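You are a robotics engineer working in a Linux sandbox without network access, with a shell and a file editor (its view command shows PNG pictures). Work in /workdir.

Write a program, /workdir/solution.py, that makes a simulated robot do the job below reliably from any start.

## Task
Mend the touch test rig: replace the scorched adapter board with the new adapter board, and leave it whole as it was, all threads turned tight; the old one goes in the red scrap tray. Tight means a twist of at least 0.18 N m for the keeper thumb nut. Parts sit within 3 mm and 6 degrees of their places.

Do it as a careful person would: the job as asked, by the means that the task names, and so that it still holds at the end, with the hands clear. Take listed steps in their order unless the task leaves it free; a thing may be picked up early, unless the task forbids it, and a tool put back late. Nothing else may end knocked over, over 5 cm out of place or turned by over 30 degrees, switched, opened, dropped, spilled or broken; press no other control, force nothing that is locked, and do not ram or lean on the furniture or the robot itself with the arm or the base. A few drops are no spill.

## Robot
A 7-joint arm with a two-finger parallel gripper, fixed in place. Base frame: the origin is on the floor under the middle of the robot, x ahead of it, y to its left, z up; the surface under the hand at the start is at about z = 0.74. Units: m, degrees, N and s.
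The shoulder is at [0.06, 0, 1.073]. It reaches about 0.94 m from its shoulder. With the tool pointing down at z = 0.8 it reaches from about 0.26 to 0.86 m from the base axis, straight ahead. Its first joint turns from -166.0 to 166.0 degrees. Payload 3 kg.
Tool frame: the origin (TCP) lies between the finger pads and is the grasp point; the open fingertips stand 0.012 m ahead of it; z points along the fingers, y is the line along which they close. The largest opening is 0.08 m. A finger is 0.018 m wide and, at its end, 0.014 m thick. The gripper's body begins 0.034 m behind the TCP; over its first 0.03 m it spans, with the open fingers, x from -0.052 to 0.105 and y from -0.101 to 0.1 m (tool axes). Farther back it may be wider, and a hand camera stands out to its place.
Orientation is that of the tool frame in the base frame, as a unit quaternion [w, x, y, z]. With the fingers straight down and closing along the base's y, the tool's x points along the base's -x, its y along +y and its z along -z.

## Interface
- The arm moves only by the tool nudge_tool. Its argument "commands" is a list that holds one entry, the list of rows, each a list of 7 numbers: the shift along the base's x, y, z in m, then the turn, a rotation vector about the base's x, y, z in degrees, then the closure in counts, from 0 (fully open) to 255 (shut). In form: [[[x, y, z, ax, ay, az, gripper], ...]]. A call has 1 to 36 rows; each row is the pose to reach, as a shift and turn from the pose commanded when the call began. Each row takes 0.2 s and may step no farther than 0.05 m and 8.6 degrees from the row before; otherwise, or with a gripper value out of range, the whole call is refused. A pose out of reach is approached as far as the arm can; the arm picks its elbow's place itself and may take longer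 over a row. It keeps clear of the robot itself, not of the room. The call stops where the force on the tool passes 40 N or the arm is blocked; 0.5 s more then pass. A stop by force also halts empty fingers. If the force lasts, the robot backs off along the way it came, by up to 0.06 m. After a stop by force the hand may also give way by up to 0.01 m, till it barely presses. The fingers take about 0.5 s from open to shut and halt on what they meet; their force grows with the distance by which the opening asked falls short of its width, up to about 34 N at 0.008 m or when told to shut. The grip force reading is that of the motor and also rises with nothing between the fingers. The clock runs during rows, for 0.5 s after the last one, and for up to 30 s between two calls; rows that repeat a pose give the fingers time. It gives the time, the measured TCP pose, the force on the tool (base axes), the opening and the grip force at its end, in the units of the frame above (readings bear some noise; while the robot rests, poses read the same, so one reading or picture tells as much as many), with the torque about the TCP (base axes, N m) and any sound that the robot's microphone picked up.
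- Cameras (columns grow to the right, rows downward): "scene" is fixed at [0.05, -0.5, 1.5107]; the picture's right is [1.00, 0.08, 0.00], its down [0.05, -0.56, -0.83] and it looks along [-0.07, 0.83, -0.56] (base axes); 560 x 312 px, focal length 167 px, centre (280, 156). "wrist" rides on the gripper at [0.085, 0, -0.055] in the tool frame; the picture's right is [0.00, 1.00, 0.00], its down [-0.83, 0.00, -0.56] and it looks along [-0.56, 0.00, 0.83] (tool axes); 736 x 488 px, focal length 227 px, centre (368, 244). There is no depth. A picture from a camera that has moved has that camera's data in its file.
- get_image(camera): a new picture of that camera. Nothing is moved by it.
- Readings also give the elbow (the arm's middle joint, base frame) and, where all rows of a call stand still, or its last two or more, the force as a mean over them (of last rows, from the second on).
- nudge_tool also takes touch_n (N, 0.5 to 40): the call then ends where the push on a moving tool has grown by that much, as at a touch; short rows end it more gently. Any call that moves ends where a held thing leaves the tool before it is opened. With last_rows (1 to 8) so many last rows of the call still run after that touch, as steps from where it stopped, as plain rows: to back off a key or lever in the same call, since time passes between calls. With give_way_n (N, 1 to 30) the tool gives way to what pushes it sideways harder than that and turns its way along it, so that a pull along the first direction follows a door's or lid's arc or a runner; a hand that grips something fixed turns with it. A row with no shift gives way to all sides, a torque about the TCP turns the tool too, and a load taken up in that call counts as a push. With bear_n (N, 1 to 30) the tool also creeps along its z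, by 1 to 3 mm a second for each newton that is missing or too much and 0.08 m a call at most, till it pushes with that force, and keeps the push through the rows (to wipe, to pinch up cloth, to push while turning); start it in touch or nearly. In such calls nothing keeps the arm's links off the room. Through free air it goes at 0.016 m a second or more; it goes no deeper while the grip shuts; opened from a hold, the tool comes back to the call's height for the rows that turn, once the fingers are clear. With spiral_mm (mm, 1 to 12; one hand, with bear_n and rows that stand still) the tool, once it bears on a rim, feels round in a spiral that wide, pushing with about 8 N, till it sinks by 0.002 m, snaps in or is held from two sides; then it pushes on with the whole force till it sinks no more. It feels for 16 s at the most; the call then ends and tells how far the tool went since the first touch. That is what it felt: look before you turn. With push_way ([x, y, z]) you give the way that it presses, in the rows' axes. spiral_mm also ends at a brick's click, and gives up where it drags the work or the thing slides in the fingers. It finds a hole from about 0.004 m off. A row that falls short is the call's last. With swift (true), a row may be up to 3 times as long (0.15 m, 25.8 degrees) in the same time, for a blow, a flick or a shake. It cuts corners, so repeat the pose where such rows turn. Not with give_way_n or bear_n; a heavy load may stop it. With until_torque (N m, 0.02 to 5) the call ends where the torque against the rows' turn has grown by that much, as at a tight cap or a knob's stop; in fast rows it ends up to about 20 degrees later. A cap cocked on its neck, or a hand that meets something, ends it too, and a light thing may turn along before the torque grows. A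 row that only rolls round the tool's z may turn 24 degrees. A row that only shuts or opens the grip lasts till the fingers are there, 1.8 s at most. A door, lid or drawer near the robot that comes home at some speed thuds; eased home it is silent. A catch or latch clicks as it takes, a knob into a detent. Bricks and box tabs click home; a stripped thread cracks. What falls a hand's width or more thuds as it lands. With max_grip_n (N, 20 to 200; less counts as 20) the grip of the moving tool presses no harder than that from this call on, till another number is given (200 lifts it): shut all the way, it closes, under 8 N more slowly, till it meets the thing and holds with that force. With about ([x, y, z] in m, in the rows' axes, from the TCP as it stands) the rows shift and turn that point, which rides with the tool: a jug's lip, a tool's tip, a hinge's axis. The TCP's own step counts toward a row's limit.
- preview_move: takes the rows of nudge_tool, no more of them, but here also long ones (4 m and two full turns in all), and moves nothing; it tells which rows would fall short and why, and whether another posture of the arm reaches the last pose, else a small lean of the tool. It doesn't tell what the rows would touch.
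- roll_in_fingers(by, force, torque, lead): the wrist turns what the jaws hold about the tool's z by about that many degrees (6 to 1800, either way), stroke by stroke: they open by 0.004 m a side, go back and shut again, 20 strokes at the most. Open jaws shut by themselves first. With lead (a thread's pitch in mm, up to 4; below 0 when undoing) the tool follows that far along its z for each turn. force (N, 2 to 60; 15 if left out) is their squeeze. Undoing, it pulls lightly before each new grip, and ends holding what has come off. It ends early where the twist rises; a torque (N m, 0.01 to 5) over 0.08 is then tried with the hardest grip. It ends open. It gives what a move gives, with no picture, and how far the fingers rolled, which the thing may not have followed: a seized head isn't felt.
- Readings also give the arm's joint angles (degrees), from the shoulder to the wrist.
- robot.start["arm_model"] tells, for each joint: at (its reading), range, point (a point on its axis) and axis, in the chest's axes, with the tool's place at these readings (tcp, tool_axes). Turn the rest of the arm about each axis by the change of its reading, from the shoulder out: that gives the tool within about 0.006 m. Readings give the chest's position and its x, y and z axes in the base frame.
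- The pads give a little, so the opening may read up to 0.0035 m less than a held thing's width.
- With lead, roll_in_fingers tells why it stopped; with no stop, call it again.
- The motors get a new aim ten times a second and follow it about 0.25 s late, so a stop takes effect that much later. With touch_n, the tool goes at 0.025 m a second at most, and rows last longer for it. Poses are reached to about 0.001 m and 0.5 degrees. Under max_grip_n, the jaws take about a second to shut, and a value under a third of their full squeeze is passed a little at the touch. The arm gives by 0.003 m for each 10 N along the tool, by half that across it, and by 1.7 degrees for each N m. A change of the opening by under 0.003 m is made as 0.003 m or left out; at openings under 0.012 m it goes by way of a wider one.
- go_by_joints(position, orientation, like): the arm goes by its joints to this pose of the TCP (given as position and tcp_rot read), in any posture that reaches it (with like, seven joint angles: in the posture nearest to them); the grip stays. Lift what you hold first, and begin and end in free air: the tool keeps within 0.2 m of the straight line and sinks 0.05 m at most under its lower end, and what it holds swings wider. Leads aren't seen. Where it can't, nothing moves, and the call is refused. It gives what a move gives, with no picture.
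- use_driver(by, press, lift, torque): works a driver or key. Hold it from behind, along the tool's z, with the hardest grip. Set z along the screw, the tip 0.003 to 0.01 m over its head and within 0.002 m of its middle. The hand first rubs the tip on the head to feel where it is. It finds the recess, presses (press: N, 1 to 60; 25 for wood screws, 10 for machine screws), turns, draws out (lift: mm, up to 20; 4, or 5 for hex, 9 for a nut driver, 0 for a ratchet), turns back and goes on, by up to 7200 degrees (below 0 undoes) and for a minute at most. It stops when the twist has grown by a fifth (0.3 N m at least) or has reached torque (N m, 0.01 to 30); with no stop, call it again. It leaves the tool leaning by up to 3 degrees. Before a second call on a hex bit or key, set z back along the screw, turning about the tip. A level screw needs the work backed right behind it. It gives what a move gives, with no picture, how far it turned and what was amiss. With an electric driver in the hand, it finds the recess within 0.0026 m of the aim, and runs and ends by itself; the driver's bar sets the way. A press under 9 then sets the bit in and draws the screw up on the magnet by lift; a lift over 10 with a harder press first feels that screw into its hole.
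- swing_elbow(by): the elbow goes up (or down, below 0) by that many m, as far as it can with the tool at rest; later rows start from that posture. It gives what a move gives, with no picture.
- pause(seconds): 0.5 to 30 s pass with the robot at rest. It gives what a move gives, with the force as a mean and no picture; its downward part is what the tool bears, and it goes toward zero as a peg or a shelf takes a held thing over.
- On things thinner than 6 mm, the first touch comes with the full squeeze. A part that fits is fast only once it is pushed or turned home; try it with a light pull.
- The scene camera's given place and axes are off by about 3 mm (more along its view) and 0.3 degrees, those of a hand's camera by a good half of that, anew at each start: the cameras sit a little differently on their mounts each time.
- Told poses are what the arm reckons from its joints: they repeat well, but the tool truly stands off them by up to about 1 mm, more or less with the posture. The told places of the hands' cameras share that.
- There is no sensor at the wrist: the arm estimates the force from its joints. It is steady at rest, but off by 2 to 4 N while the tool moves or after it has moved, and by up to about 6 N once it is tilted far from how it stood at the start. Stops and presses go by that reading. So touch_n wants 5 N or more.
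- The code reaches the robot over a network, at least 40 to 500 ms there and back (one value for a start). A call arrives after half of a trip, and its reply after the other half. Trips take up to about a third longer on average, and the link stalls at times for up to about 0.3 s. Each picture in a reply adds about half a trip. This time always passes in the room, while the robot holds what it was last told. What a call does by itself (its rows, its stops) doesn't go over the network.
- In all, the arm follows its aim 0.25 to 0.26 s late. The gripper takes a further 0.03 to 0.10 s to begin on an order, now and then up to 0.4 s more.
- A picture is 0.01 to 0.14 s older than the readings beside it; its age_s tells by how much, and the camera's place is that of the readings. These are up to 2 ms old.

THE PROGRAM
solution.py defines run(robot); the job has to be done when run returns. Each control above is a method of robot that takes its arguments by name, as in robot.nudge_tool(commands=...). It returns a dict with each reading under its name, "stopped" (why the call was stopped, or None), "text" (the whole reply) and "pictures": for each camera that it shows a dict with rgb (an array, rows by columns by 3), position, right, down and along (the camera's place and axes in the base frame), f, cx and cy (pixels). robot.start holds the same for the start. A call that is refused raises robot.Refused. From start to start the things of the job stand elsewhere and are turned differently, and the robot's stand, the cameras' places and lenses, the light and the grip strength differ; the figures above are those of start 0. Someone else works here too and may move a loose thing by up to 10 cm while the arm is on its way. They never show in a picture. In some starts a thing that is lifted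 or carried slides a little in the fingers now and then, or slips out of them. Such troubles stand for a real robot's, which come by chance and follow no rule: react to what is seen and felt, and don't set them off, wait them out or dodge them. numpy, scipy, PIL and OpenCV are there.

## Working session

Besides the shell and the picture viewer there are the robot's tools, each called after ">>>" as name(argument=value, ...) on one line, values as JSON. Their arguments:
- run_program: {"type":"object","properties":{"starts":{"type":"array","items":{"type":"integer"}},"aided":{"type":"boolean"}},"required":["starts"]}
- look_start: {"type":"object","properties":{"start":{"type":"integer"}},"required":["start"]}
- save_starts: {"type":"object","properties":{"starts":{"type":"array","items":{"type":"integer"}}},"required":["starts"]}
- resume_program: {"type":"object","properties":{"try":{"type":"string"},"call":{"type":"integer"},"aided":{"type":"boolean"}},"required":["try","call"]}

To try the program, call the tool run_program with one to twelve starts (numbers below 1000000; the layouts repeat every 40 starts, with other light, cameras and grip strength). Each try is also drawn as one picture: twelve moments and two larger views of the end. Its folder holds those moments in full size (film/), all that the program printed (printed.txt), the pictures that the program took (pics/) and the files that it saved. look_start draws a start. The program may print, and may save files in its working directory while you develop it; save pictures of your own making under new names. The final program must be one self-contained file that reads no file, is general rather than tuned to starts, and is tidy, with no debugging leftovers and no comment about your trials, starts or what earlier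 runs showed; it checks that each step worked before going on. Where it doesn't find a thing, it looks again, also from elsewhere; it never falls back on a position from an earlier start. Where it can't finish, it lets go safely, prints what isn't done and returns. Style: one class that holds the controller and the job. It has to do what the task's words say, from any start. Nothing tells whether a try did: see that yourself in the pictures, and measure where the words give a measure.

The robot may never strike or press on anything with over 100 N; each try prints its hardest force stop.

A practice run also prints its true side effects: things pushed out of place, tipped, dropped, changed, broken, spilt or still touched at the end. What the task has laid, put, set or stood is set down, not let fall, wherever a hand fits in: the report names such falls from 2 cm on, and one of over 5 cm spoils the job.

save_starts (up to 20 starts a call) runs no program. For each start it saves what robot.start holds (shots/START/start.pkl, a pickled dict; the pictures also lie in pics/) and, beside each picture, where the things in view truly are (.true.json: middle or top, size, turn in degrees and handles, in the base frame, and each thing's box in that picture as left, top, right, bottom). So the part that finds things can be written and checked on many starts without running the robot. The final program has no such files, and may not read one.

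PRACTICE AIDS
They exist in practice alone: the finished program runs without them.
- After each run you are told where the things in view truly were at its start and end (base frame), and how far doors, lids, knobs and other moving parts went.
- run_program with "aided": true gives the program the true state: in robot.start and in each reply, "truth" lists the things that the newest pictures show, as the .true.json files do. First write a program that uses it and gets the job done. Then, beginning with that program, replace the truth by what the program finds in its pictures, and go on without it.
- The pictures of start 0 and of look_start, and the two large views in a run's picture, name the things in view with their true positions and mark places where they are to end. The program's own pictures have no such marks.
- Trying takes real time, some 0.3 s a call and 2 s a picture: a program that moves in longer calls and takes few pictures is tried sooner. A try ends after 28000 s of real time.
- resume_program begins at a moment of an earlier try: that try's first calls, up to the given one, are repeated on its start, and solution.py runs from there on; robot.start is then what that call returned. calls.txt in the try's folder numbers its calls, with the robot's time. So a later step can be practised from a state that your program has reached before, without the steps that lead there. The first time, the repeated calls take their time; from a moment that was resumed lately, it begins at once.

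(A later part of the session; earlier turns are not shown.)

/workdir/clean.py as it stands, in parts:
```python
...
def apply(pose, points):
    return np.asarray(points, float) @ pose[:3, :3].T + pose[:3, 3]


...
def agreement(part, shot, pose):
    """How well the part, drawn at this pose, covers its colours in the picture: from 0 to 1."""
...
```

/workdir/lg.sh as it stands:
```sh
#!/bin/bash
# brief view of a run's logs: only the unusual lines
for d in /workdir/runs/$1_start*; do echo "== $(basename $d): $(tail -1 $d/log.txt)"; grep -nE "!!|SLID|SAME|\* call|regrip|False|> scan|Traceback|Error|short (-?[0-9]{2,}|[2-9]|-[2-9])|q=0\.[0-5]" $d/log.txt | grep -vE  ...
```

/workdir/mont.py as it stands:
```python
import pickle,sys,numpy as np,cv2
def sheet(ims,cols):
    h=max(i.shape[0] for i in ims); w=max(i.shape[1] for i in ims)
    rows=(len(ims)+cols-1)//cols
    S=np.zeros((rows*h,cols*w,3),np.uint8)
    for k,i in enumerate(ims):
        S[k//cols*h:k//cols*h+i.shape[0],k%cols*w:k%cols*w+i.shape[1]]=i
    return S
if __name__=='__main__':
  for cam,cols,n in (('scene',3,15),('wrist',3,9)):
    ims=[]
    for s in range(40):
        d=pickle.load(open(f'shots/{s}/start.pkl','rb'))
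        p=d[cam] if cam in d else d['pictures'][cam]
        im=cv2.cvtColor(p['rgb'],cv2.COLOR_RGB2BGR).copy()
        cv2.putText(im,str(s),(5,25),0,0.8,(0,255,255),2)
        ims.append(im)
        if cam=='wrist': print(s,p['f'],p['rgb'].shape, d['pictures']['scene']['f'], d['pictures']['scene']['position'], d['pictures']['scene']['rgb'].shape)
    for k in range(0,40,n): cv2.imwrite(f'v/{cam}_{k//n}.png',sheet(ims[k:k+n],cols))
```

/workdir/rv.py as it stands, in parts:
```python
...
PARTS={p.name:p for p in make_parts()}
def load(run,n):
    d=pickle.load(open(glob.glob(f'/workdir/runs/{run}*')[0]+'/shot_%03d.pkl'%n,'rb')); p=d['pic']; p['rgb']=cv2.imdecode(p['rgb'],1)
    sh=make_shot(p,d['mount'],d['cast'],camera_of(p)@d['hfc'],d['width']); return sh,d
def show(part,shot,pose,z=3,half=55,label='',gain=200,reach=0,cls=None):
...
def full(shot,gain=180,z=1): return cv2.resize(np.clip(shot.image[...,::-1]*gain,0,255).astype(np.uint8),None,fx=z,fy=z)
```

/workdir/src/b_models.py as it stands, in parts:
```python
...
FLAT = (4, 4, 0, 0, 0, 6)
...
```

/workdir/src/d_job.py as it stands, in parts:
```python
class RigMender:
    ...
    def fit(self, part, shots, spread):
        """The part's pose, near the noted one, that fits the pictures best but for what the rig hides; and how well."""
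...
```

>>> run_program(starts=[16,22,24,6,8,18,19,20,21,23,36,30], aided=true)

```text
start 16: the program ran to its end; ended at 552 s after 315 calls; force stops 0; side effects: none; picture: runs/022_start16/film.png
truly, at the start (base frame, m): new adapter board middle [0.283, 0.815, 0.749], turned 22.0 degrees; keeper bar middle [0.426, 0.584, 0.786], turned -45.0 degrees; keeper thumb nut middle [0.426, 0.583, 0.798], turned -45.0 degrees; clear guard middle [0.409, 0.6, 0.802], turned -45.0 degrees; scorched adapter board middle [0.395, 0.614, 0.785], turned -45.0 degrees; red scrap tray top [0.604, 0.392, 0.744], turned -45.0 degrees
truly, at the end (base frame, m): new adapter board middle [0.395, 0.614, 0.785], turned -45.0 degrees; keeper bar middle [0.426, 0.584, 0.786], turned -45.0 degrees; keeper thumb nut middle [0.426, 0.583, 0.798], turned 72.0 degrees; clear guard middle [0.289, 0.345, 0.765], turned -37.0 degrees; scorched adapter board middle [0.61, 0.386, 0.753], turned -46.0 degrees; red scrap tray top [0.604, 0.392, 0.744], turned -45.0 degrees; red scrap tray middle [0.604, 0.392, 0.752], turned -45.0 degrees; test rig leaflet middle [0.536, 0.863, 0.873], turned -47.0 degrees
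Trying again: the new board has to be taken anew.
Trying again: the guard slipped out of the fingers.
Giving up: it isn't clear how the guard lies. Not done: snap the guard back on.

start 22: the program ran to its end; ended at 533 s after 282 calls; force stops 0; side effects: none; picture: runs/022_start22/film.png
truly, at the start (base frame, m): new adapter board middle [0.824, 0.255, 0.749], turned 82.0 degrees; keeper bar middle [0.764, 0.012, 0.786], turned -90.0 degrees; clear guard middle [0.764, 0.035, 0.802], turned -90.0 degrees; scorched adapter board middle [0.764, 0.055, 0.785], turned -90.0 degrees; red scrap tray top [0.754, -0.25, 0.744], turned -90.0 degrees
truly, at the end (base frame, m): new adapter board middle [0.764, 0.055, 0.785], turned -90.0 degrees; keeper bar middle [0.764, 0.012, 0.786], turned -90.0 degrees; keeper thumb nut middle [0.764, 0.011, 0.798], turned 18.0 degrees; clear guard middle [0.764, 0.035, 0.802], turned -90.0 degrees; scorched adapter board middle [0.754, -0.259, 0.753], turned -92.0 degrees; red scrap tray top [0.754, -0.25, 0.744], turned -90.0 degrees; red scrap tray middle [0.754, -0.25, 0.752], turned -90.0 degrees; test rig leaflet middle [0.992, 0.134, 0.873], turned -88.0 degrees
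Trying again: the guard slipped out of the fingers.
Trying again: the new board has to be taken anew.
The rig is mended.

start 24: the program ran to its end; ended at 522 s after 284 calls; force stops 1, the hardest at 40 N; side effects: none; picture: runs/022_start24/film.png
truly, at the start (base frame, m): new adapter board middle [0.822, 0.356, 0.749], turned 125.0 degrees; keeper bar middle [0.764, 0.112, 0.786], turned -90.0 degrees; keeper thumb nut middle [0.764, 0.111, 0.798], turned -90.0 degrees; clear guard middle [0.764, 0.135, 0.802], turned -90.0 degrees; scorched adapter board middle [0.764, 0.155, 0.785], turned -90.0 degrees; red scrap tray top [0.754, -0.15, 0.744], turned -90.0 degrees
truly, at the end (base frame, m): new adapter board middle [0.764, 0.155, 0.785], turned -90.0 degrees; keeper bar middle [0.765, 0.112, 0.786], turned -90.0 degrees; keeper thumb nut middle [0.764, 0.111, 0.798], turned 22.0 degrees; clear guard middle [0.764, 0.135, 0.802], turned -90.0 degrees; scorched adapter board middle [0.755, -0.155, 0.753], turned -91.0 degrees; red scrap tray top [0.754, -0.15, 0.744], turned -90.0 degrees; red scrap tray middle [0.754, -0.15, 0.752], turned -90.0 degrees; test rig leaflet middle [0.996, 0.126, 0.873], turned -91.0 degrees
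Trying again: the new board had to be drawn nearer first.
Trying again: the new board has to be taken anew.
The rig is mended.

start 6: the program ran to its end; ended at 320 s after 170 calls; force stops 0; side effects: none; picture: runs/022_start6/film.png
truly, at the start (base frame, m): new adapter board middle [0.623, 0.536, 0.755], turned -79.0 degrees; keeper bar middle [0.664, 0.162, 0.786], turned -90.0 degrees; keeper thumb nut middle [0.664, 0.161, 0.798], turned -90.0 degrees; clear guard middle [0.664, 0.185, 0.802], turned -90.0 degrees; scorched adapter board middle [0.664, 0.205, 0.785], turned -90.0 degrees; red scrap tray top [0.654, -0.1, 0.744], turned -90.0 degrees
truly, at the end (base frame, m): new adapter board middle [0.591, 0.586, 0.749], turned 21.0 degrees; keeper bar middle [0.593, 0.215, 0.78], turned -90.0 degrees; keeper thumb nut middle [0.593, 0.15, 0.783], turned 102.0 degrees; clear guard middle [0.514, 0.185, 0.765], turned -90.0 degrees
Trying again: the new board isn't where it was.
Trying again: the new board isn't where it was.
Trying again: the new board isn't where it was.
Giving up: there is no room to set the new board down. Not done: put the new board in; put the keeper bar back; turn the thumb nut on tight; snap the guard back on.

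start 8: the program ran to its end; ended at 595 s after 292 calls; force stops 0; side effects: none; picture: runs/022_start8/film.png
truly, at the start (base frame, m): new adapter board middle [0.188, 0.8, 0.749], turned -80.0 degrees; keeper bar middle [0.532, 0.548, 0.786], turned -45.0 degrees; keeper thumb nut middle [0.532, 0.548, 0.798], turned -45.0 degrees; clear guard middle [0.515, 0.565, 0.802], turned -45.0 degrees; scorched adapter board middle [0.501, 0.579, 0.785], turned -45.0 degrees; red scrap tray top [0.71, 0.356, 0.744], turned -45.0 degrees
truly, at the end (base frame, m): new adapter board middle [0.502, 0.579, 0.785], turned -45.0 degrees; keeper bar middle [0.532, 0.549, 0.786], turned -45.0 degrees; keeper thumb nut middle [0.532, 0.548, 0.798], turned 58.0 degrees; clear guard middle [0.515, 0.565, 0.802], turned -45.0 degrees; scorched adapter board middle [0.715, 0.351, 0.753], turned -46.0 degrees; red scrap tray top [0.71, 0.356, 0.744], turned -45.0 degrees; red scrap tray middle [0.71, 0.356, 0.752], turned -45.0 degrees; test rig leaflet middle [0.603, 0.81, 0.873], turned -40.0 degrees
Trying again: the new board has to be taken anew.
The rig is mended.

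start 18: the program ran to its end; ended at 452 s after 258 calls; force stops 1, the hardest at 40 N; side effects: none; picture: runs/022_start18/film.png
truly, at the start (base frame, m): new adapter board middle [0.517, 0.305, 0.749], turned 65.0 degrees; keeper bar middle [0.664, -0.038, 0.786], turned -90.0 degrees; keeper thumb nut middle [0.664, -0.039, 0.798], turned -90.0 degrees; clear guard middle [0.664, -0.015, 0.802], turned -90.0 degrees; scorched adapter board middle [0.664, 0.005, 0.785], turned -90.0 degrees; red scrap tray top [0.654, -0.3, 0.744], turned -90.0 degrees; red scrap tray middle [0.654, -0.3, 0.752], turned -90.0 degrees
truly, at the end (base frame, m): new adapter board middle [0.664, 0.005, 0.785], turned -90.0 degrees; keeper bar middle [0.664, -0.038, 0.786], turned -90.0 degrees; keeper thumb nut middle [0.664, -0.039, 0.798], turned 10.0 degrees; clear guard middle [0.664, -0.015, 0.802], turned -90.0 degrees; scorched adapter board middle [0.656, -0.306, 0.753], turned -91.0 degrees; red scrap tray top [0.654, -0.3, 0.744], turned -90.0 degrees; test rig leaflet middle [0.891, 0.05, 0.873], turned -100.0 degrees; red scrap tray middle [0.654, -0.3, 0.752], turned -90.0 degrees
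The rig is mended.

start 19: the program ran to its end; ended at 460 s after 268 calls; force stops 1, the hardest at 40 N; side effects: none; picture: runs/022_start19/film.png
truly, at the start (base frame, m): new adapter board middle [0.254, 0.612, 0.749], turned 25.0 degrees; keeper bar middle [0.497, 0.513, 0.786], turned -45.0 degrees; keeper thumb nut middle [0.497, 0.513, 0.798], turned -45.0 degrees; clear guard middle [0.48, 0.53, 0.802], turned -45.0 degrees; scorched adapter board middle [0.466, 0.544, 0.785], turned -45.0 degrees; red scrap tray top [0.675, 0.321, 0.744], turned -45.0 degrees
truly, at the end (base frame, m): new adapter board middle [0.466, 0.544, 0.785], turned -45.0 degrees; keeper bar middle [0.496, 0.512, 0.786], turned -45.0 degrees; keeper thumb nut middle [0.497, 0.513, 0.798], turned 58.0 degrees; clear guard middle [0.48, 0.53, 0.802], turned -45.0 degrees; scorched adapter board middle [0.681, 0.316, 0.753], turned -46.0 degrees; red scrap tray top [0.675, 0.321, 0.744], turned -45.0 degrees; red scrap tray middle [0.675, 0.321, 0.752], turned -45.0 degrees; test rig leaflet middle [0.652, 0.696, 0.873], turned -60.0 degrees
The rig is mended.

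start 20: the program ran to its end; ended at 474 s after 270 calls; force stops 0; side effects: none; picture: runs/022_start20/film.png
truly, at the start (base frame, m): new adapter board middle [0.296, 0.689, 0.751], turned -176.0 degrees; keeper bar middle [0.532, 0.548, 0.786], turned -45.0 degrees; keeper thumb nut middle [0.533, 0.548, 0.798], turned -45.0 degrees; clear guard middle [0.516, 0.565, 0.802], turned -45.0 degrees; scorched adapter board middle [0.501, 0.579, 0.785], turned -45.0 degrees; red scrap tray top [0.71, 0.356, 0.744], turned -45.0 degrees; red scrap tray middle [0.71, 0.356, 0.752], turned -45.0 degrees
truly, at the end (base frame, m): new adapter board middle [0.501, 0.579, 0.785], turned -45.0 degrees; keeper bar middle [0.532, 0.549, 0.786], turned -45.0 degrees; keeper thumb nut middle [0.533, 0.548, 0.798], turned 67.0 degrees; clear guard middle [0.516, 0.565, 0.802], turned -45.0 degrees; scorched adapter board middle [0.716, 0.353, 0.753], turned -46.0 degrees; red scrap tray top [0.71, 0.356, 0.744], turned -45.0 degrees; red scrap tray middle [0.71, 0.356, 0.752], turned -45.0 degrees; test rig leaflet middle [0.603, 0.815, 0.873], turned -28.0 degrees
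The rig is mended.

start 21: the program ran to its end; ended at 338 s after 188 calls; force stops 0; side effects: none; picture: runs/022_start21/film.png
truly, at the start (base frame, m): new adapter board middle [0.171, 0.738, 0.749], turned -130.0 degrees; keeper bar middle [0.497, 0.513, 0.786], turned -45.0 degrees; keeper thumb nut middle [0.497, 0.513, 0.798], turned -45.0 degrees; clear guard middle [0.48, 0.53, 0.802], turned -45.0 degrees; scorched adapter board middle [0.466, 0.544, 0.785], turned -45.0 degrees; red scrap tray top [0.675, 0.321, 0.744], turned -45.0 degrees
truly, at the end (base frame, m): new adapter board middle [0.171, 0.738, 0.749], turned -130.0 degrees; keeper bar middle [0.409, 0.501, 0.78], turned -45.0 degrees; keeper thumb nut middle [0.457, 0.454, 0.783], turned 137.0 degrees; clear guard middle [0.374, 0.423, 0.765], turned -45.0 degrees; scorched adapter board middle [0.678, 0.317, 0.753], turned -46.0 degrees; red scrap tray top [0.675, 0.321, 0.744], turned -45.0 degrees
Trying again: the new board isn't where it was.
Trying again: the new board isn't where it was.
Trying again: the new board isn't where it was.
Trying again: the new board isn't where it was.
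Trying again: the new board isn't where it was.
Trying again: the new board isn't where it was.
Trying again: the new board isn't where it was.
Trying again: the new board isn't where it was.
Trying again: the new board isn't where it was.
Trying again: the new board isn't where it was.
Giving up: it went wrong too often. Not done: put the new board in; put the keeper bar back; turn the thumb nut on tight; snap the guard back on.

start 23: the program ran to its end; ended at 540 s after 265 calls; force stops 0; side effects: none; picture: runs/022_start23/film.png
truly, at the start (base frame, m): new adapter board middle [0.577, 0.473, 0.756], turned 19.0 degrees; keeper bar middle [0.664, 0.112, 0.786], turned -90.0 degrees; keeper thumb nut middle [0.664, 0.111, 0.798], turned -90.0 degrees; clear guard middle [0.664, 0.135, 0.802], turned -90.0 degrees; scorched adapter board middle [0.664, 0.155, 0.785], turned -90.0 degrees; red scrap tray top [0.654, -0.15, 0.744], turned -90.0 degrees
truly, at the end (base frame, m): new adapter board middle [0.664, 0.155, 0.785], turned -90.0 degrees; keeper bar middle [0.664, 0.111, 0.786], turned -91.0 degrees; keeper thumb nut middle [0.664, 0.111, 0.798], turned 24.0 degrees; clear guard middle [0.664, 0.135, 0.802], turned -90.0 degrees; scorched adapter board middle [0.651, -0.157, 0.753], turned -91.0 degrees; red scrap tray top [0.654, -0.15, 0.744], turned -90.0 degrees; red scrap tray middle [0.654, -0.15, 0.752], turned -90.0 degrees; test rig leaflet middle [0.893, 0.26, 0.873], turned -95.0 degrees
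The rig is mended.

start 36: the program ran to its end; ended at 498 s after 297 calls; force stops 0; side effects: none; picture: runs/022_start36/film.png
truly, at the start (base frame, m): new adapter board middle [0.324, 0.698, 0.761], turned 75.0 degrees; keeper bar middle [0.568, 0.513, 0.786], turned -45.0 degrees; keeper thumb nut middle [0.568, 0.513, 0.798], turned -45.0 degrees; clear guard middle [0.551, 0.53, 0.802], turned -45.0 degrees; scorched adapter board middle [0.537, 0.544, 0.785], turned -45.0 degrees; red scrap tray top [0.745, 0.321, 0.744], turned -45.0 degrees
truly, at the end (base frame, m): new adapter board middle [0.537, 0.544, 0.785], turned -45.0 degrees; keeper bar middle [0.568, 0.513, 0.786], turned -45.0 degrees; keeper thumb nut middle [0.568, 0.513, 0.798], turned 55.0 degrees; clear guard middle [0.551, 0.53, 0.802], turned -45.0 degrees; scorched adapter board middle [0.752, 0.316, 0.753], turned -46.0 degrees; red scrap tray top [0.745, 0.321, 0.744], turned -45.0 degrees; red scrap tray middle [0.745, 0.321, 0.752], turned -45.0 degrees; test rig leaflet middle [0.608, 0.769, 0.873], turned -45.0 degrees
Trying again: the new board has to be taken anew.
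Trying again: the keeper bar isn't where it was.
Trying again: the keeper bar has to be taken anew.
The rig is mended.

start 30: the program ran to its end; ended at 461 s after 269 calls; force stops 0; side effects: none; picture: runs/022_start30/film.png
truly, at the start (base frame, m): new adapter board middle [0.082, 0.774, 0.753], turned -176.0 degrees; keeper bar middle [0.391, 0.619, 0.786], turned -45.0 degrees; keeper thumb nut middle [0.391, 0.619, 0.798], turned -45.0 degrees; clear guard middle [0.374, 0.636, 0.802], turned -45.0 degrees; scorched adapter board middle [0.36, 0.65, 0.785], turned -45.0 degrees; red scrap tray top [0.569, 0.427, 0.744], turned -45.0 degrees; red scrap tray middle [0.569, 0.427, 0.752], turned -45.0 degrees
truly, at the end (base frame, m): new adapter board middle [0.36, 0.65, 0.785], turned -45.0 degrees; keeper bar middle [0.391, 0.62, 0.786], turned -45.0 degrees; keeper thumb nut middle [0.391, 0.619, 0.798], turned -82.0 degrees; clear guard middle [0.374, 0.636, 0.802], turned -45.0 degrees; scorched adapter board middle [0.576, 0.422, 0.753], turned -45.0 degrees; red scrap tray top [0.569, 0.427, 0.744], turned -45.0 degrees; red scrap tray middle [0.569, 0.427, 0.752], turned -45.0 degrees; test rig leaflet middle [0.516, 0.87, 0.873], turned -45.0 degrees
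The rig is mended.
```

```bash
cd /workdir && ./lg.sh 022 170 9 | grep -v "^$" | cut -c1-170 | head -90
```

```text
== 022_start16: end t=552 real=326 calls=315
82:  > regrip  t=242
90:    !! regrip InterruptedError('the new board has to be taken anew')
144:  see_hold (-6.3 0.0 0.7 r[  0.  -27.1   0. ]) SLID
145:  > regrip  t=453
149:      feel short 11.8 off [-5.5  0.1]
152:      feel short 11.8 off [-5.5  0.7]
155:      feel short 12.2 off [-6.1 -0.3]
156:      * call 279 [] stopped in row 18: the held thing left the tool; the commanded pose is now the measured one
157:      !! park InterruptedError('the guard slipped out of the fingers')
== 022_start18: end t=452 real=277 calls=258
20:    see_hold (-2.8 0.0 2.1 r[ 0.  -5.7  0. ]) SLID
21:    feel short 4.7 off [-0.  -0.3]
114:    * call 219 [] stopped in row 1: the force on the tool passed its limit at 40 N (the readings are from after the stop); the commanded pose is now the measured one
== 022_start19: end t=460 real=278 calls=268
114:    * call 222 [] stopped in row 1: the force on the tool passed its limit at 40 N (the readings are from after the stop); the commanded pose is now the measured one
== 022_start20: end t=474 real=290 calls=270
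== 022_start21: end t=338 real=207 calls=188
79:  confirm new board False (-70.5 366.0 -35.7 y-85.1 t0.0)
80:  !! pick InterruptedError("the new board isn't where it was")
91:    q=0.58
92:  confirm new board False (-70.5 366.0 -35.5 y-85.2 t0.0)
93:  !! pick InterruptedError("the new board isn't where it was")
104:    q=0.59
105:  confirm new board False (-70.5 365.9 -35.8 y-85.1 t0.0)
106:  !! pick InterruptedError("the new board isn't where it was")
117:    q=0.57
== 022_start22: end t=533 real=312 calls=282
19:    * call 17 [] stopped in row 8: the held thing left the tool; the commanded pose is now the measured one
20:    !! park InterruptedError('the guard slipped out of the fingers')
98:  > regrip  t=284
106:    !! regrip InterruptedError('the new board has to be taken anew')
== 022_start23: end t=540 real=313 calls=265
== 022_start24: end t=522 real=312 calls=284
81:  feel short -2.1 off [-0.   0.7]
82:  !! pick InterruptedError('the new board had to be drawn nearer first')
97:  > regrip  t=283
105:    !! regrip InterruptedError('the new board has to be taken anew')
154:    * call 247 [] stopped in row 1: the force on the tool passed its limit at 40 N (the readings are from after the stop); the commanded pose is now the measured one
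== 022_start30: end t=461 real=287 calls=269
9:sight new board False None
69:  > scan new board t=210
71:    sight new board False None
73:    sight new board False None
== 022_start36: end t=498 real=302 calls=297
81:  > regrip  t=239
85:      feel short 4.2 off [-0.9 -0.7]
89:    !! regrip InterruptedError('the new board has to be taken anew')
107:    q=0.00
108:  confirm keeper bar False (-70.4 30.2 -0.0 y-0.2 t0.0)
109:  !! pick InterruptedError("the keeper bar isn't where it was")
124:  > regrip  t=295
132:    !! regrip InterruptedError('the keeper bar has to be taken anew')
== 022_start6: end t=320 real=197 calls=170
77:    q=0.05
78:  confirm new board False (-39.7 348.5 -28.9 y11.4 t15.7)
79:  !! pick InterruptedError("the new board isn't where it was")
91:  confirm new board False (22.4 353.1 -35.7 y-12.9 t0.0)
92:  !! pick InterruptedError("the new board isn't where it was")
104:  confirm new board False (22.3 352.8 -35.4 y-12.7 t0.0)
105:  !! pick InterruptedError("the new board isn't where it was")
120:  > regrip  t=293
123:      see_hold (-0.2 0.0 -3.0 r[0.  9.5 0. ]) SLID
== 022_start8: end t=595 real=350 calls=292
49:    see_hold (0.0 0.0 -2.9 r[-0.  0. -0.]) SLID
82:  > regrip  t=290
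90:    !! regrip InterruptedError('the new board has to be taken anew')
139:    nut_is_tight False (-0.2 -24.4 31.7 y29.4 t0.3)
```

```bash
cd /workdir && echo 16; awk '/> install guard/{f=1} f' runs/022_start16/log.txt | head -24 | cut -c1-200; echo 6;  awk '/> install new/{f=1} f' runs/022_start6/log.txt | grep -v "^ *\[pic [0-9]*\] $" | head -60 | cut -c1-160
```

```text
16
> install guard t=436
  plan_grip ('(0.0 0.0 51.0 r[0. 0. 0.])', 0.036, 0.048999999999999995)
  [pic 32] 
    q=0.93
  confirm guard True (-150.0 -0.7 -36.0 y-0.2 t0.0)
  feel short -0.1 off [-0.5 -0.3]
  held (-0.6 0.0 51.0 r[0.  0.3 0. ]) 0.0353
  [pic 33]  guard(0, -1, 38, 0, 0)
  see_hold (-6.3 0.0 0.7 r[  0.  -27.1   0. ]) SLID
  > regrip  t=453
    > park  t=453
      [pic 34]  new(-1, 20, 9, 0, 0) guard(-10, -145, 7, 89, 20) carton(315, -345, 15, 1, 0)
      see_hold (0.0 0.0 0.3 r[ 0. -0.  0.]) 
      feel short 11.8 off [-5.5  0.1]
      [pic 35]  guard(-154, 0, 6, -1, 20)
      see_hold (0.0 0.0 0.0 r[ 0. -0.  0.]) 
      feel short 11.8 off [-5.5  0.7]
      [pic 36]  guard(-71, -145, 6, 89, 20)
      see_hold (0.0 0.0 -0.0 r[ 0. -0.  0.]) 
      feel short 12.2 off [-6.1 -0.3]
      * call 279 [] stopped in row 18: the held thing left the tool; the commanded pose is now the measured one
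      !! park InterruptedError('the guard slipped out of the fingers')
> install guard t=485
  [pic 37]  guard(-266, -96, -11, 8, 148)
6
> install new board t=234
  sight new board True (-39.6 348.4 -29.0 y11.1 t16.2)
  sight new board True (-39.6 348.4 -29.0 y11.4 t16.2)
    q=0.85
  survey new board None (-39.7 348.5 -28.9 y11.4 t15.7)
  plan_grip ('(-3.1 18.0 22.9 r[  0. -15.   0.])', 0.014, 0.027)
  [pic 20]  new(23, 352, -27, -13, 0)
    q=0.05
  confirm new board False (-39.7 348.5 -28.9 y11.4 t15.7)
  !! pick InterruptedError("the new board isn't where it was")
> install new board t=249
  sight new board True (22.7 353.3 -36.0 y-12.8 t0.0)
  sight new board True (22.4 353.2 -36.0 y-12.8 t0.0)
    q=0.83
    q=0.83
  survey new board None (22.4 353.1 -35.7 y-12.9 t0.0)
  plan_grip ('(-6.9 18.0 24.0 r[  0. -35.   0.])', 0.014, 0.027)
    q=0.62
  confirm new board False (22.4 353.1 -35.7 y-12.9 t0.0)
  !! pick InterruptedError("the new board isn't where it was")
> install new board t=261
  sight new board True (22.3 352.8 -35.7 y-12.9 t0.0)
  sight new board True (22.4 353.1 -35.7 y-12.6 t0.0)
    q=0.83
    q=0.83
  survey new board None (22.3 352.8 -35.4 y-12.7 t0.0)
  plan_grip ('(-6.9 18.0 24.0 r[  0. -35.   0.])', 0.014, 0.027)
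    q=0.63
  confirm new board False (22.3 352.8 -35.4 y-12.7 t0.0)
  !! pick InterruptedError("the new board isn't where it was")
> install new board t=274
  sight new board True (22.1 352.9 -35.4 y-13.0 t0.0)
  sight new board True (22.2 352.6 -35.4 y-12.7 t0.0)
    q=0.84
    q=0.83
  survey new board None (22.4 352.9 -35.8 y-12.8 t0.0)
  plan_grip ('(-6.9 18.0 24.0 r[  0. -35.   0.])', 0.014, 0.027)
    q=0.67
  confirm new board True (21.3 353.5 -35.8 y-12.8 t0.0)
  feel short 0.3 off [-0.  -0.4]
  held (-7.3 18.0 24.2 r[  0.  -35.2   0. ]) 0.0129
  > regrip  t=293
    > park  t=293
      [pic 30]  new(-70, 401, -8, 107, 0)
      see_hold (-0.2 0.0 -3.0 r[0.  9.5 0. ]) SLID
      feel short 17.0 off [12.   0.1]
      !! park RuntimeError('there is no room to set the new board down')
> park  t=306
  !! park RuntimeError('there is no room to set the new board down')
feel short 135.4 off [95.7 -0.7]
[pic 31]  new(-71, 401, -27, 111, 0)
  q=0.08
confirm new board False (-69.2 399.9 -19.2 y106.8 t0.0)
end t=320 real=197 calls=170
```

```bash
cd /workdir && cat > t22.py <<'EOF'
from rv import *
ims=[]
def tp(d,name):
    for x in d['truth']:
        if x['name'].startswith(name): return x
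for run,n,name in (('022_start16',33,'guard'),('022_start16',34,'guard'),('022_start6',30,'new board'),('022_start18',6,'guard')):
    sh,d=load(run,n); p=PARTS[name]; print(run,n,d['held'],d['width'])
    ims.append(show(p,sh,sh.hand@d['hold'],z=3,half=65,label='%s %d'%(run,n),reach=3))
for run,n,name in (('022_start6',23,'new board'),('022_start21',20,'new board'),('022_start21',23,'new board'),('022_start6',22,'new board')):
    sh,d=load(run,n); p=PARTS[name]; p.pose=d['poses'][name]; j=object.__new__(RigMender); j.rig=d['rig']; pose,q=j.fit(p,[sh],FLAT)
    ims.append(show(p,sh,pose,z=3,half=65,label='%s %d q%.2f a%.2f'%(run,n,q,agreement(p,sh,pose)),reach=2))
cv2.imwrite('v/a.png',np.vstack([np.hstack(ims[:4]),np.hstack(ims[4:])]))
EOF
python t22.py; sed -n 68,82p runs/022_start21/log.txt; sed -n 12,26p runs/022_start18/log.txt
```

```text
022_start16 33 guard 0.0353
022_start16 34 guard 0.0353
022_start6 30 new board 0.0129
022_start18 6 None 0.049
> install new board t=230
  [pic 18] 
  sight new board True (-70.5 366.1 -35.7 y-85.0 t0.7)
  [pic 19] 
  sight new board True (-70.5 365.9 -35.7 y-85.1 t0.7)
    q=0.88
    q=0.88
  survey new board None (-70.5 366.0 -35.7 y-85.1 t0.0)
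  plan_grip ('(0.0 18.0 21.0 r[  0.   0. 180.])', 0.014, 0.027)
  [pic 20] 
    q=0.60
  confirm new board False (-70.5 366.0 -35.7 y-85.1 t0.0)
  !! pick InterruptedError("the new board isn't where it was")
> install new board t=242
  [pic 21] 
  [pic 6] 
    q=0.95
  confirm guard True (-0.1 -0.3 0.0 y-0.1 t0.0)
  feel short -0.2 off [ 0.2 -0.6]
  * call 17 ['heard: pop'] None
  held (0.3 0.0 50.9 r[0.  0.3 0. ]) 0.0355
  > park  t=30
    [pic 7]  guard(-151, 0, 9, 0, 0)
    see_hold (-2.8 0.0 2.1 r[ 0.  -5.7  0. ]) SLID
    feel short 4.7 off [-0.  -0.3]
    [pic 8]  guard(-148, -1, -11, 0, 0)
      q=0.96
    confirm guard True (-147.3 -0.3 -36.0 y-0.3 t0.0)
> take_off thumb nut t=41
  plan_grip ('(0.0 0.0 14.5 r[0. 0. 0.])', 0.026, 0.039)Traceback (most recent call last):
  File "/workdir/t22.py", line 8, in <module>
    ims.append(show(p,sh,sh.hand@d['hold'],z=3,half=65,label='%s %d'%(run,n),reach=3))
                         ~~~~~~~^~~~~~~~~~
ValueError: matmul: Input operand 1 does not have enough dimensions (has 0, gufunc core with signature (n?,k),(k,m?)->(n?,m?) requires 1)
```

View /workdir/v/a.png

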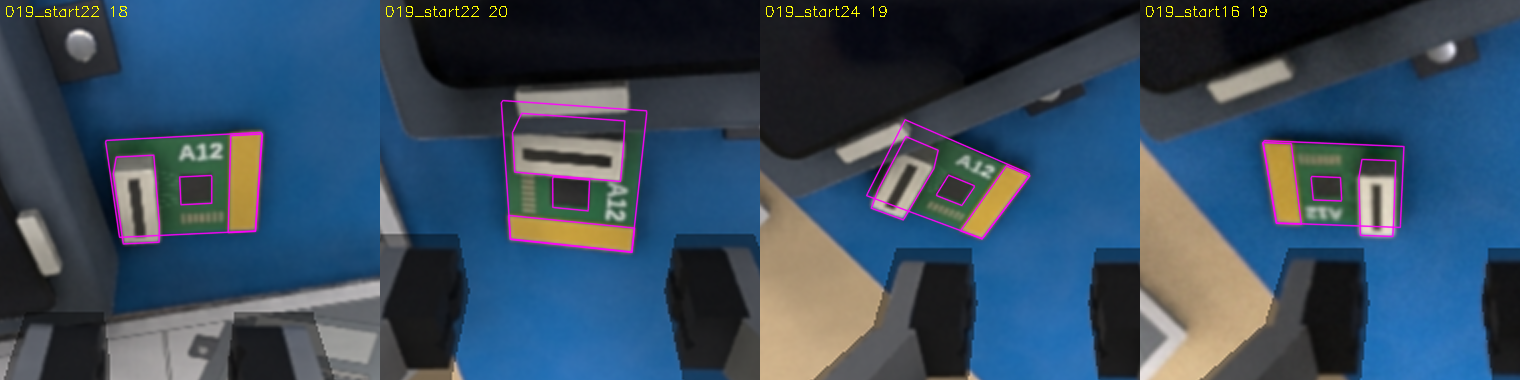

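```bash
cd /workdir && sed -i "s/('022_start18',6,'guard')/('022_start18',7,'guard')/" t22.py && python t22.py
```

```text
022_start16 33 guard 0.0353
022_start16 34 guard 0.0353
022_start6 30 new board 0.0129
022_start18 7 guard 0.0355
```

View /workdir/v/a.png

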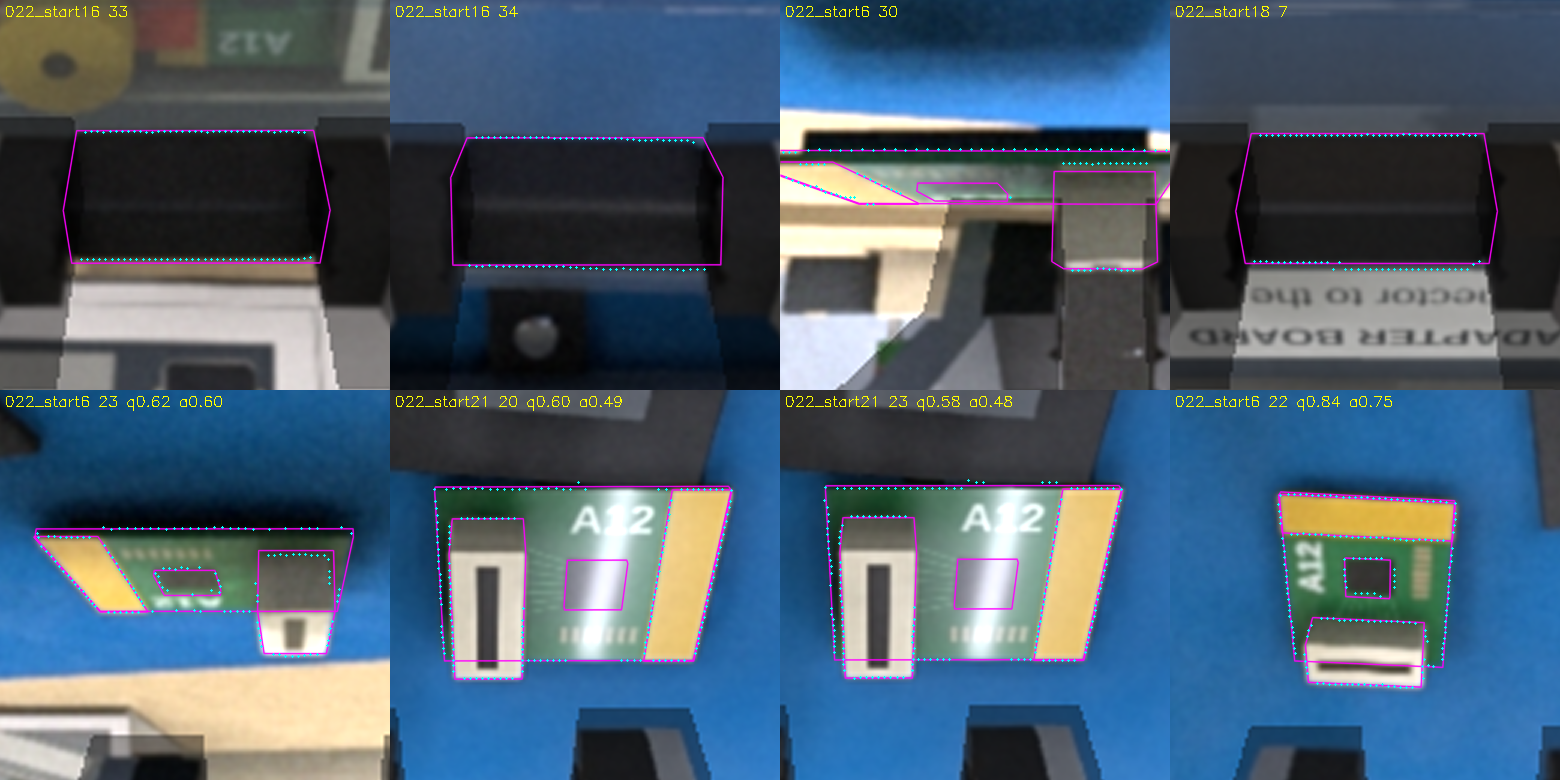

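```bash
cd /workdir && cat inh.py; for r in 017 019 022; do python inh.py $r; done 2>&1 | cut -c1-150 | head -50; awk '$1>=275 && $1<=281' runs/022_start16/rows.txt | cut -c1-200; awk '$1>=14 && $1<=18' runs/022_start22/rows.txt | cut -c1-200; sed -n 17,24p runs/022_start22/log.txt | cut -c1-150
```

```text
import sys,pickle,glob,re
exec(open('/workdir/clean.py').read())
NM={'guard':'clear guard','thumb nut':'keeper thumb nut','keeper bar':'keeper bar','scorched board':'scorched adapter board','new board':'new adapter board'}
CZ={'guard':25.5,'thumb nut':7.5,'keeper bar':4.5,'scorched board':9,'new board':9}
for D in sorted(glob.glob(f'/workdir/runs/{sys.argv[1]}*')):
    out=[];prev=None
    for f in sorted(glob.glob(D+'/shot_*.pkl')):
        d=pickle.load(open(f,'rb'))
        if not d['held']: prev=None; continue
        t=[x for x in d['truth'] or [] if x['name']==NM[d['held']] and 'centre' in x]
        if not t: continue
        hand=camera_of(d['pic'])@d['hfc']; c=apply(inv(hand),t[0]['centre'])*1000
        v=np.array([*c,t[0]['tilt']-tilt_of(hand)])
        if prev is not None and prev[0]==d['held'] and (norm(v[:3]-prev[1][:3])>1.8 or (abs(v[3]-prev[1][3])>1.5 and tilt_of(hand)<1)):
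            out.append('%s#%d d=%s'%(d['held'].split()[-1 if 'board' not in d['held'] else 0],int(f[-7:-4]),np.round(v-prev[1],1)))
        prev=(d['held'],v)
    print(D.split('/')[-1],'; '.join(out))
017_start0 nut#12 d=[-2.   1.4 -0.1 -0.3]
017_start10 
017_start11 nut#12 d=[ 0.7 -0.   1.7 -0.1]
017_start12 guard#8 d=[ 0.2 -0.9 -5.   0. ]; nut#13 d=[ 1.1  0.5 -1.3  1.9]; bar#22 d=[-0.7 -0.5 -0.6  4.3]
017_start13 
017_start14 
017_start15 
017_start2 nut#13 d=[ 0.2 -1.7  7.2 -0.3]; nut#35 d=[ 1.9  0.3 -0.9  0.7]
017_start3 nut#12 d=[1.5 1.2 1.4 0.1]
017_start5 new#31 d=[ 0.2  0.1 -3.1  1. ]
017_start7 nut#13 d=[-3.2  1.3  5.4  0.2]
017_start9 
019_start1 
019_start16 
019_start17 
019_start22 
019_start24 
019_start33 
019_start39 
019_start4 
022_start16 guard#34 d=[ 1.9  0.1  0.2 -6.9]
022_start18 
022_start19 
022_start20 
022_start21 
022_start22 
022_start23 
022_start24 
022_start30 
022_start36 
022_start6 
022_start8 
276 478.5 16 {'touch_n': 7.0} [0.4558, 0.4551, 0.7996] [0.1, -0.6, 1.3] [-0.11, 0.08, -0.07] 0.0353 37.4 -47.1 stopped in row 6: the force on the tool changed by as much as was asked; the commanded po
277 479.9 13 {'touch_n': 7.0} [0.4558, 0.4551, 0.7994] [0.1, -1.0, 0.4] [-0.09, 0.06, -0.12] 0.0353 38.3 -47.0 stopped in row 4: the force on the tool changed by as much as was asked; the commanded po
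278 480.9 2 {} [0.4554, 0.454, 0.8133] [-0.1, 0.7, -1.1] [-0.3, 0.13, -0.22] 0.0353 38.4 -48.0  
279 485.0 21 {} [0.3563, 0.4556, 0.8204] [0.6, -0.4, 1.8] [0.06, 0.16, -0.13] 0.0 27.7 7.4 stopped in row 18: the held thing left the tool; the commanded pose is now the measured one 
280 488.2 13 {} [0.3616, 0.4665, 0.873] [-0.6, 0.6, -0.2] [-0.15, 0.16, -0.09] 0.0 28.0 33.1  
14 27.6 7 {'touch_n': 7.0} [0.7639, 0.0345, 0.827] [-0.8, 0.7, 1.9] [-0.07, -0.39, 0.11] 0.049 0.0 -2.0  
15 29.0 2 {} [0.7638, 0.0349, 0.8273] [-0.8, 0.7, 1.1] [-0.05, -0.32, 0.08] 0.0353 34.2 -1.7  
16 30.8 5 {} [0.764, 0.0346, 0.8405] [0.2, 0.3, -1.0] [-0.18, 0.05, 0.05] 0.0353 34.0 -1.7  ['heard: pop']
17 32.9 13 {} [0.6722, 0.0364, 0.84] [0.4, 1.5, 1.0] [-0.35, -0.13, 0.31] 0.0 26.3 -1.5 stopped in row 8: the held thing left the tool; the commanded pose is now the measured one 
18 35.5 9 {} [0.6876, 0.0365, 0.8883] [-0.5, 0.5, 1.2] [-0.15, -0.24, 0.36] 0.0 26.6 23.4  
  held (-0.1 0.0 51.3 r[0.  0.1 0. ]) 0.0353
  > park  t=31
    * call 17 [] stopped in row 8: the held thing left the tool; the commanded pose is now the measured one
    !! park InterruptedError('the guard slipped out of the fingers')
> take_off guard t=33
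  [pic 7]  guard(-65, 6, 25, 3, 0)
  sight guard True (-65.9 5.6 0.0 y2.1 t1.3)
  [pic 8] 
```

```bash
cd /workdir && cat > t23.py <<'EOF'
from rv import *
ims=[full(load('022_start16',n)[0],z=0.7) for n in (36,37,38)]
cv2.imwrite('v/a.png',np.hstack(ims))
for n in (36,37):
    sh,d=load('022_start16',n); print([ (x['name'],x['centre'],x['yaw'],x['tilt']) for x in d['truth'] if 'guard' in x['name']], np.round(apply(inv(d['rig']),sh.hand[:3,3])*1e3))
EOF
python t23.py; grep -n "^ *27[89]\|^ *280" runs/022_start16/calls.txt | cut -c1-300
```

```text
[('clear guard', [0.461, 0.448, 0.782], 44.0, 20)] [ -71. -136.   31.]
[('clear guard', [0.289, 0.345, 0.765], -37.0, 148)] [-129.  -61.   97.]
278:278 480.9 s nudge_tool
279:279 485.0 s nudge_tool
280:280 488.2 s nudge_tool
```

View /workdir/v/a.png

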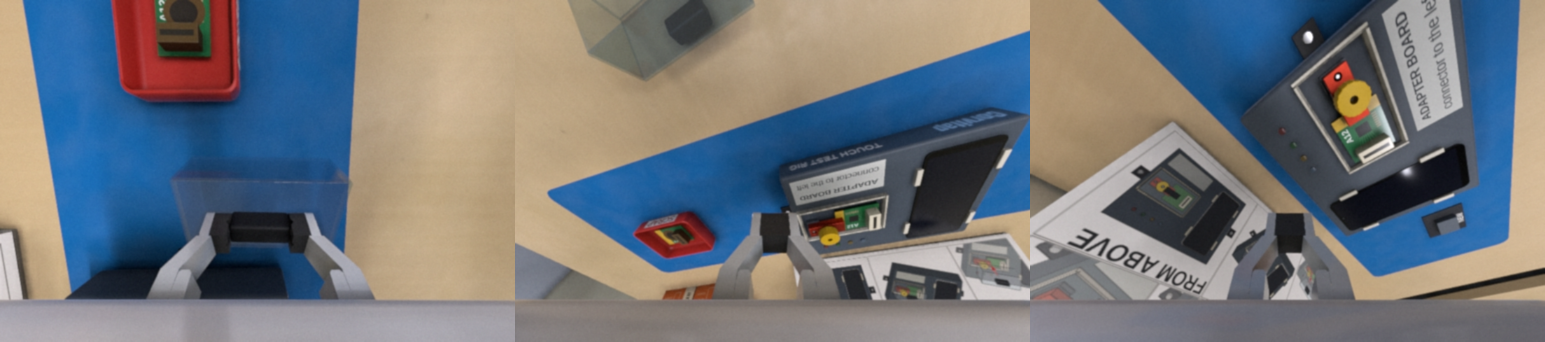

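```bash
cd /workdir && for p in "18 219" "19 222" "24 247"; do set -- $p; echo $1; awk -v n=$2 '$1>=n-4 && $1<=n+4' runs/022_start$1/rows.txt | cut -c1-135; done; sed -n 66,84p runs/022_start30/log.txt | cut -c1-120
```

```text
18
215 381.6 2 {} [0.6642, -0.0393, 0.8078] [-4.3, -0.1, 1.4] [-0.04, -0.02, 0.04] 0.0246 32.1 -91.5  
216 385.0 14 {'until_torque': 0.33} [0.664, -0.039, 0.8074] [-4.9, 0.9, 2.8] [-0.06, -0.03, -0.02] 0.0246 32.1 56.1  
217 386.4 2 {} [0.664, -0.0389, 0.8073] [-0.6, -0.6, 0.0] [0.0, -0.11, -0.03] 0.0365 0.1 56.1  
218 388.6 8 {} [0.6656, -0.0396, 0.8071] [0.4, -1.3, 1.1] [0.02, 0.01, -0.06] 0.0365 0.0 -91.2  
219 389.4 2 {} [0.6641, -0.0395, 0.807] [-0.8, -2.9, -0.1] [0.16, -0.02, -0.04] 0.0253 32.3 -91.1 stopped in row 1: the force on the to
220 393.2 14 {'until_torque': 0.33} [0.6638, -0.0387, 0.8062] [-5.5, 0.5, 1.3] [-0.01, 0.01, 0.07] 0.0253 31.4 57.0  
221 394.9 2 {} [0.6656, -0.039, 0.8062] [-0.2, -1.0, 0.5] [-0.04, -0.13, 0.05] 0.0374 0.0 56.8  
222 397.1 8 {} [0.6648, -0.0385, 0.8062] [-0.7, -0.6, -1.0] [-0.04, -0.2, 0.03] 0.0374 0.0 -90.7  
223 398.3 2 {} [0.6642, -0.039, 0.8063] [-3.7, 0.1, 2.5] [-0.2, 0.02, 0.09] 0.025 31.7 -90.7  
19
218 380.3 2 {} [0.4965, 0.5127, 0.8076] [3.1, 4.6, -2.2] [-0.26, 0.13, -0.2] 0.0244 37.2 -81.4  
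219 384.7 14 {'until_torque': 0.33} [0.4974, 0.5124, 0.8068] [3.3, 3.7, 0.1] [-0.56, -0.01, -0.28] 0.0244 37.0 69.5  
220 386.4 2 {} [0.4974, 0.5124, 0.8069] [-0.6, 2.4, 0.0] [-0.37, -0.03, -0.27] 0.0364 0.0 69.5  
221 388.5 8 {} [0.4955, 0.5119, 0.807] [-1.3, 1.8, -1.3] [-0.1, -0.09, -0.14] 0.0364 0.2 -81.6  
222 389.7 2 {} [0.4963, 0.5128, 0.8073] [1.2, 0.5, -0.9] [0.03, 0.28, -0.25] 0.025 36.7 -81.4 stopped in row 1: the force on the tool p
223 393.5 14 {'until_torque': 0.33} [0.4974, 0.5123, 0.8066] [1.2, 1.5, -1.4] [-0.22, -0.45, -0.29] 0.025 36.6 70.1  
224 394.6 2 {} [0.4965, 0.5119, 0.8067] [1.2, 1.1, -2.0] [-0.36, -0.06, -0.27] 0.037 0.1 69.8  
225 396.9 8 {} [0.4962, 0.5117, 0.8072] [-0.2, 0.5, -0.7] [-0.02, 0.02, -0.03] 0.037 0.1 -81.5  
226 398.1 2 {} [0.4965, 0.5128, 0.8072] [0.4, 3.2, -0.9] [-0.07, -0.03, -0.17] 0.0248 36.8 -81.2  
24
243 454.5 2 {} [0.7644, 0.1103, 0.8073] [-9.1, -2.1, 1.3] [-0.07, -0.22, -0.07] 0.025 42.9 -86.3  
244 458.3 14 {'until_torque': 0.33} [0.7641, 0.1117, 0.8078] [-10.8, 0.0, 3.3] [0.12, -0.27, -0.07] 0.025 43.3 67.3  
245 460.0 2 {} [0.764, 0.1117, 0.8077] [0.0, -1.0, -1.9] [0.06, -0.03, -0.03] 0.037 0.0 67.2  
246 462.4 8 {} [0.7654, 0.1107, 0.8059] [-0.3, 0.2, -1.7] [0.08, -0.03, -0.09] 0.037 0.1 -86.2  
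247 463.3 2 {} [0.7648, 0.1104, 0.8077] [0.5, 0.8, -0.2] [0.09, -0.03, -0.15] 0.0349 0.5 -86.1 stopped in row 1: the force on the tool 
248 466.8 14 {'until_torque': 0.33} [0.7641, 0.1117, 0.8058] [-4.9, 1.7, 0.4] [0.11, -0.26, 0.0] 0.025 43.3 66.1  
249 468.2 2 {} [0.7652, 0.1115, 0.8051] [0.1, 0.1, -1.2] [0.17, -0.1, -0.08] 0.037 0.1 66.0  
250 470.4 8 {} [0.7646, 0.1111, 0.8046] [0.3, -0.5, -1.3] [0.03, 0.08, 0.03] 0.037 0.1 -87.2  
251 471.7 2 {} [0.7643, 0.111, 0.8046] [-0.4, -2.4, -0.6] [0.1, 0.0, -0.11] 0.0246 42.9 -86.9  
    q=0.71
  confirm scorched board True (-9.2 -293.6 -32.0 y0.0 t0.0)
> install new board t=210
  > scan new board t=210
    [pic 18]  carton(313, -347, 15, 1, 0)
    sight new board False None
    [pic 19] 
    sight new board False None
    [pic 20] 
    sight new board True (-107.3 307.5 -32.0 y-131.2 t14.9)
  [pic 21] 
  sight new board True (-106.8 306.4 -32.1 y-130.9 t14.9)
  [pic 22] 
  sight new board True (-107.0 306.4 -32.2 y-131.3 t14.9)
    q=0.85
  survey new board None (-107.2 306.3 -31.6 y-130.9 t13.2)
  plan_grip ('(0.0 18.0 21.0 r[0. 0. 0.])', 0.014, 0.027)
  [pic 23] 
    q=0.71
```

```bash
cd /workdir && cat > t23.py <<'EOF'
from rv import *
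ims=[full(load('022_start30',n)[0],z=0.7) for n in (5,18,19)]
cv2.imwrite('v/a.png',np.hstack(ims))
EOF
python t23.py
```

```text
(no output)
```

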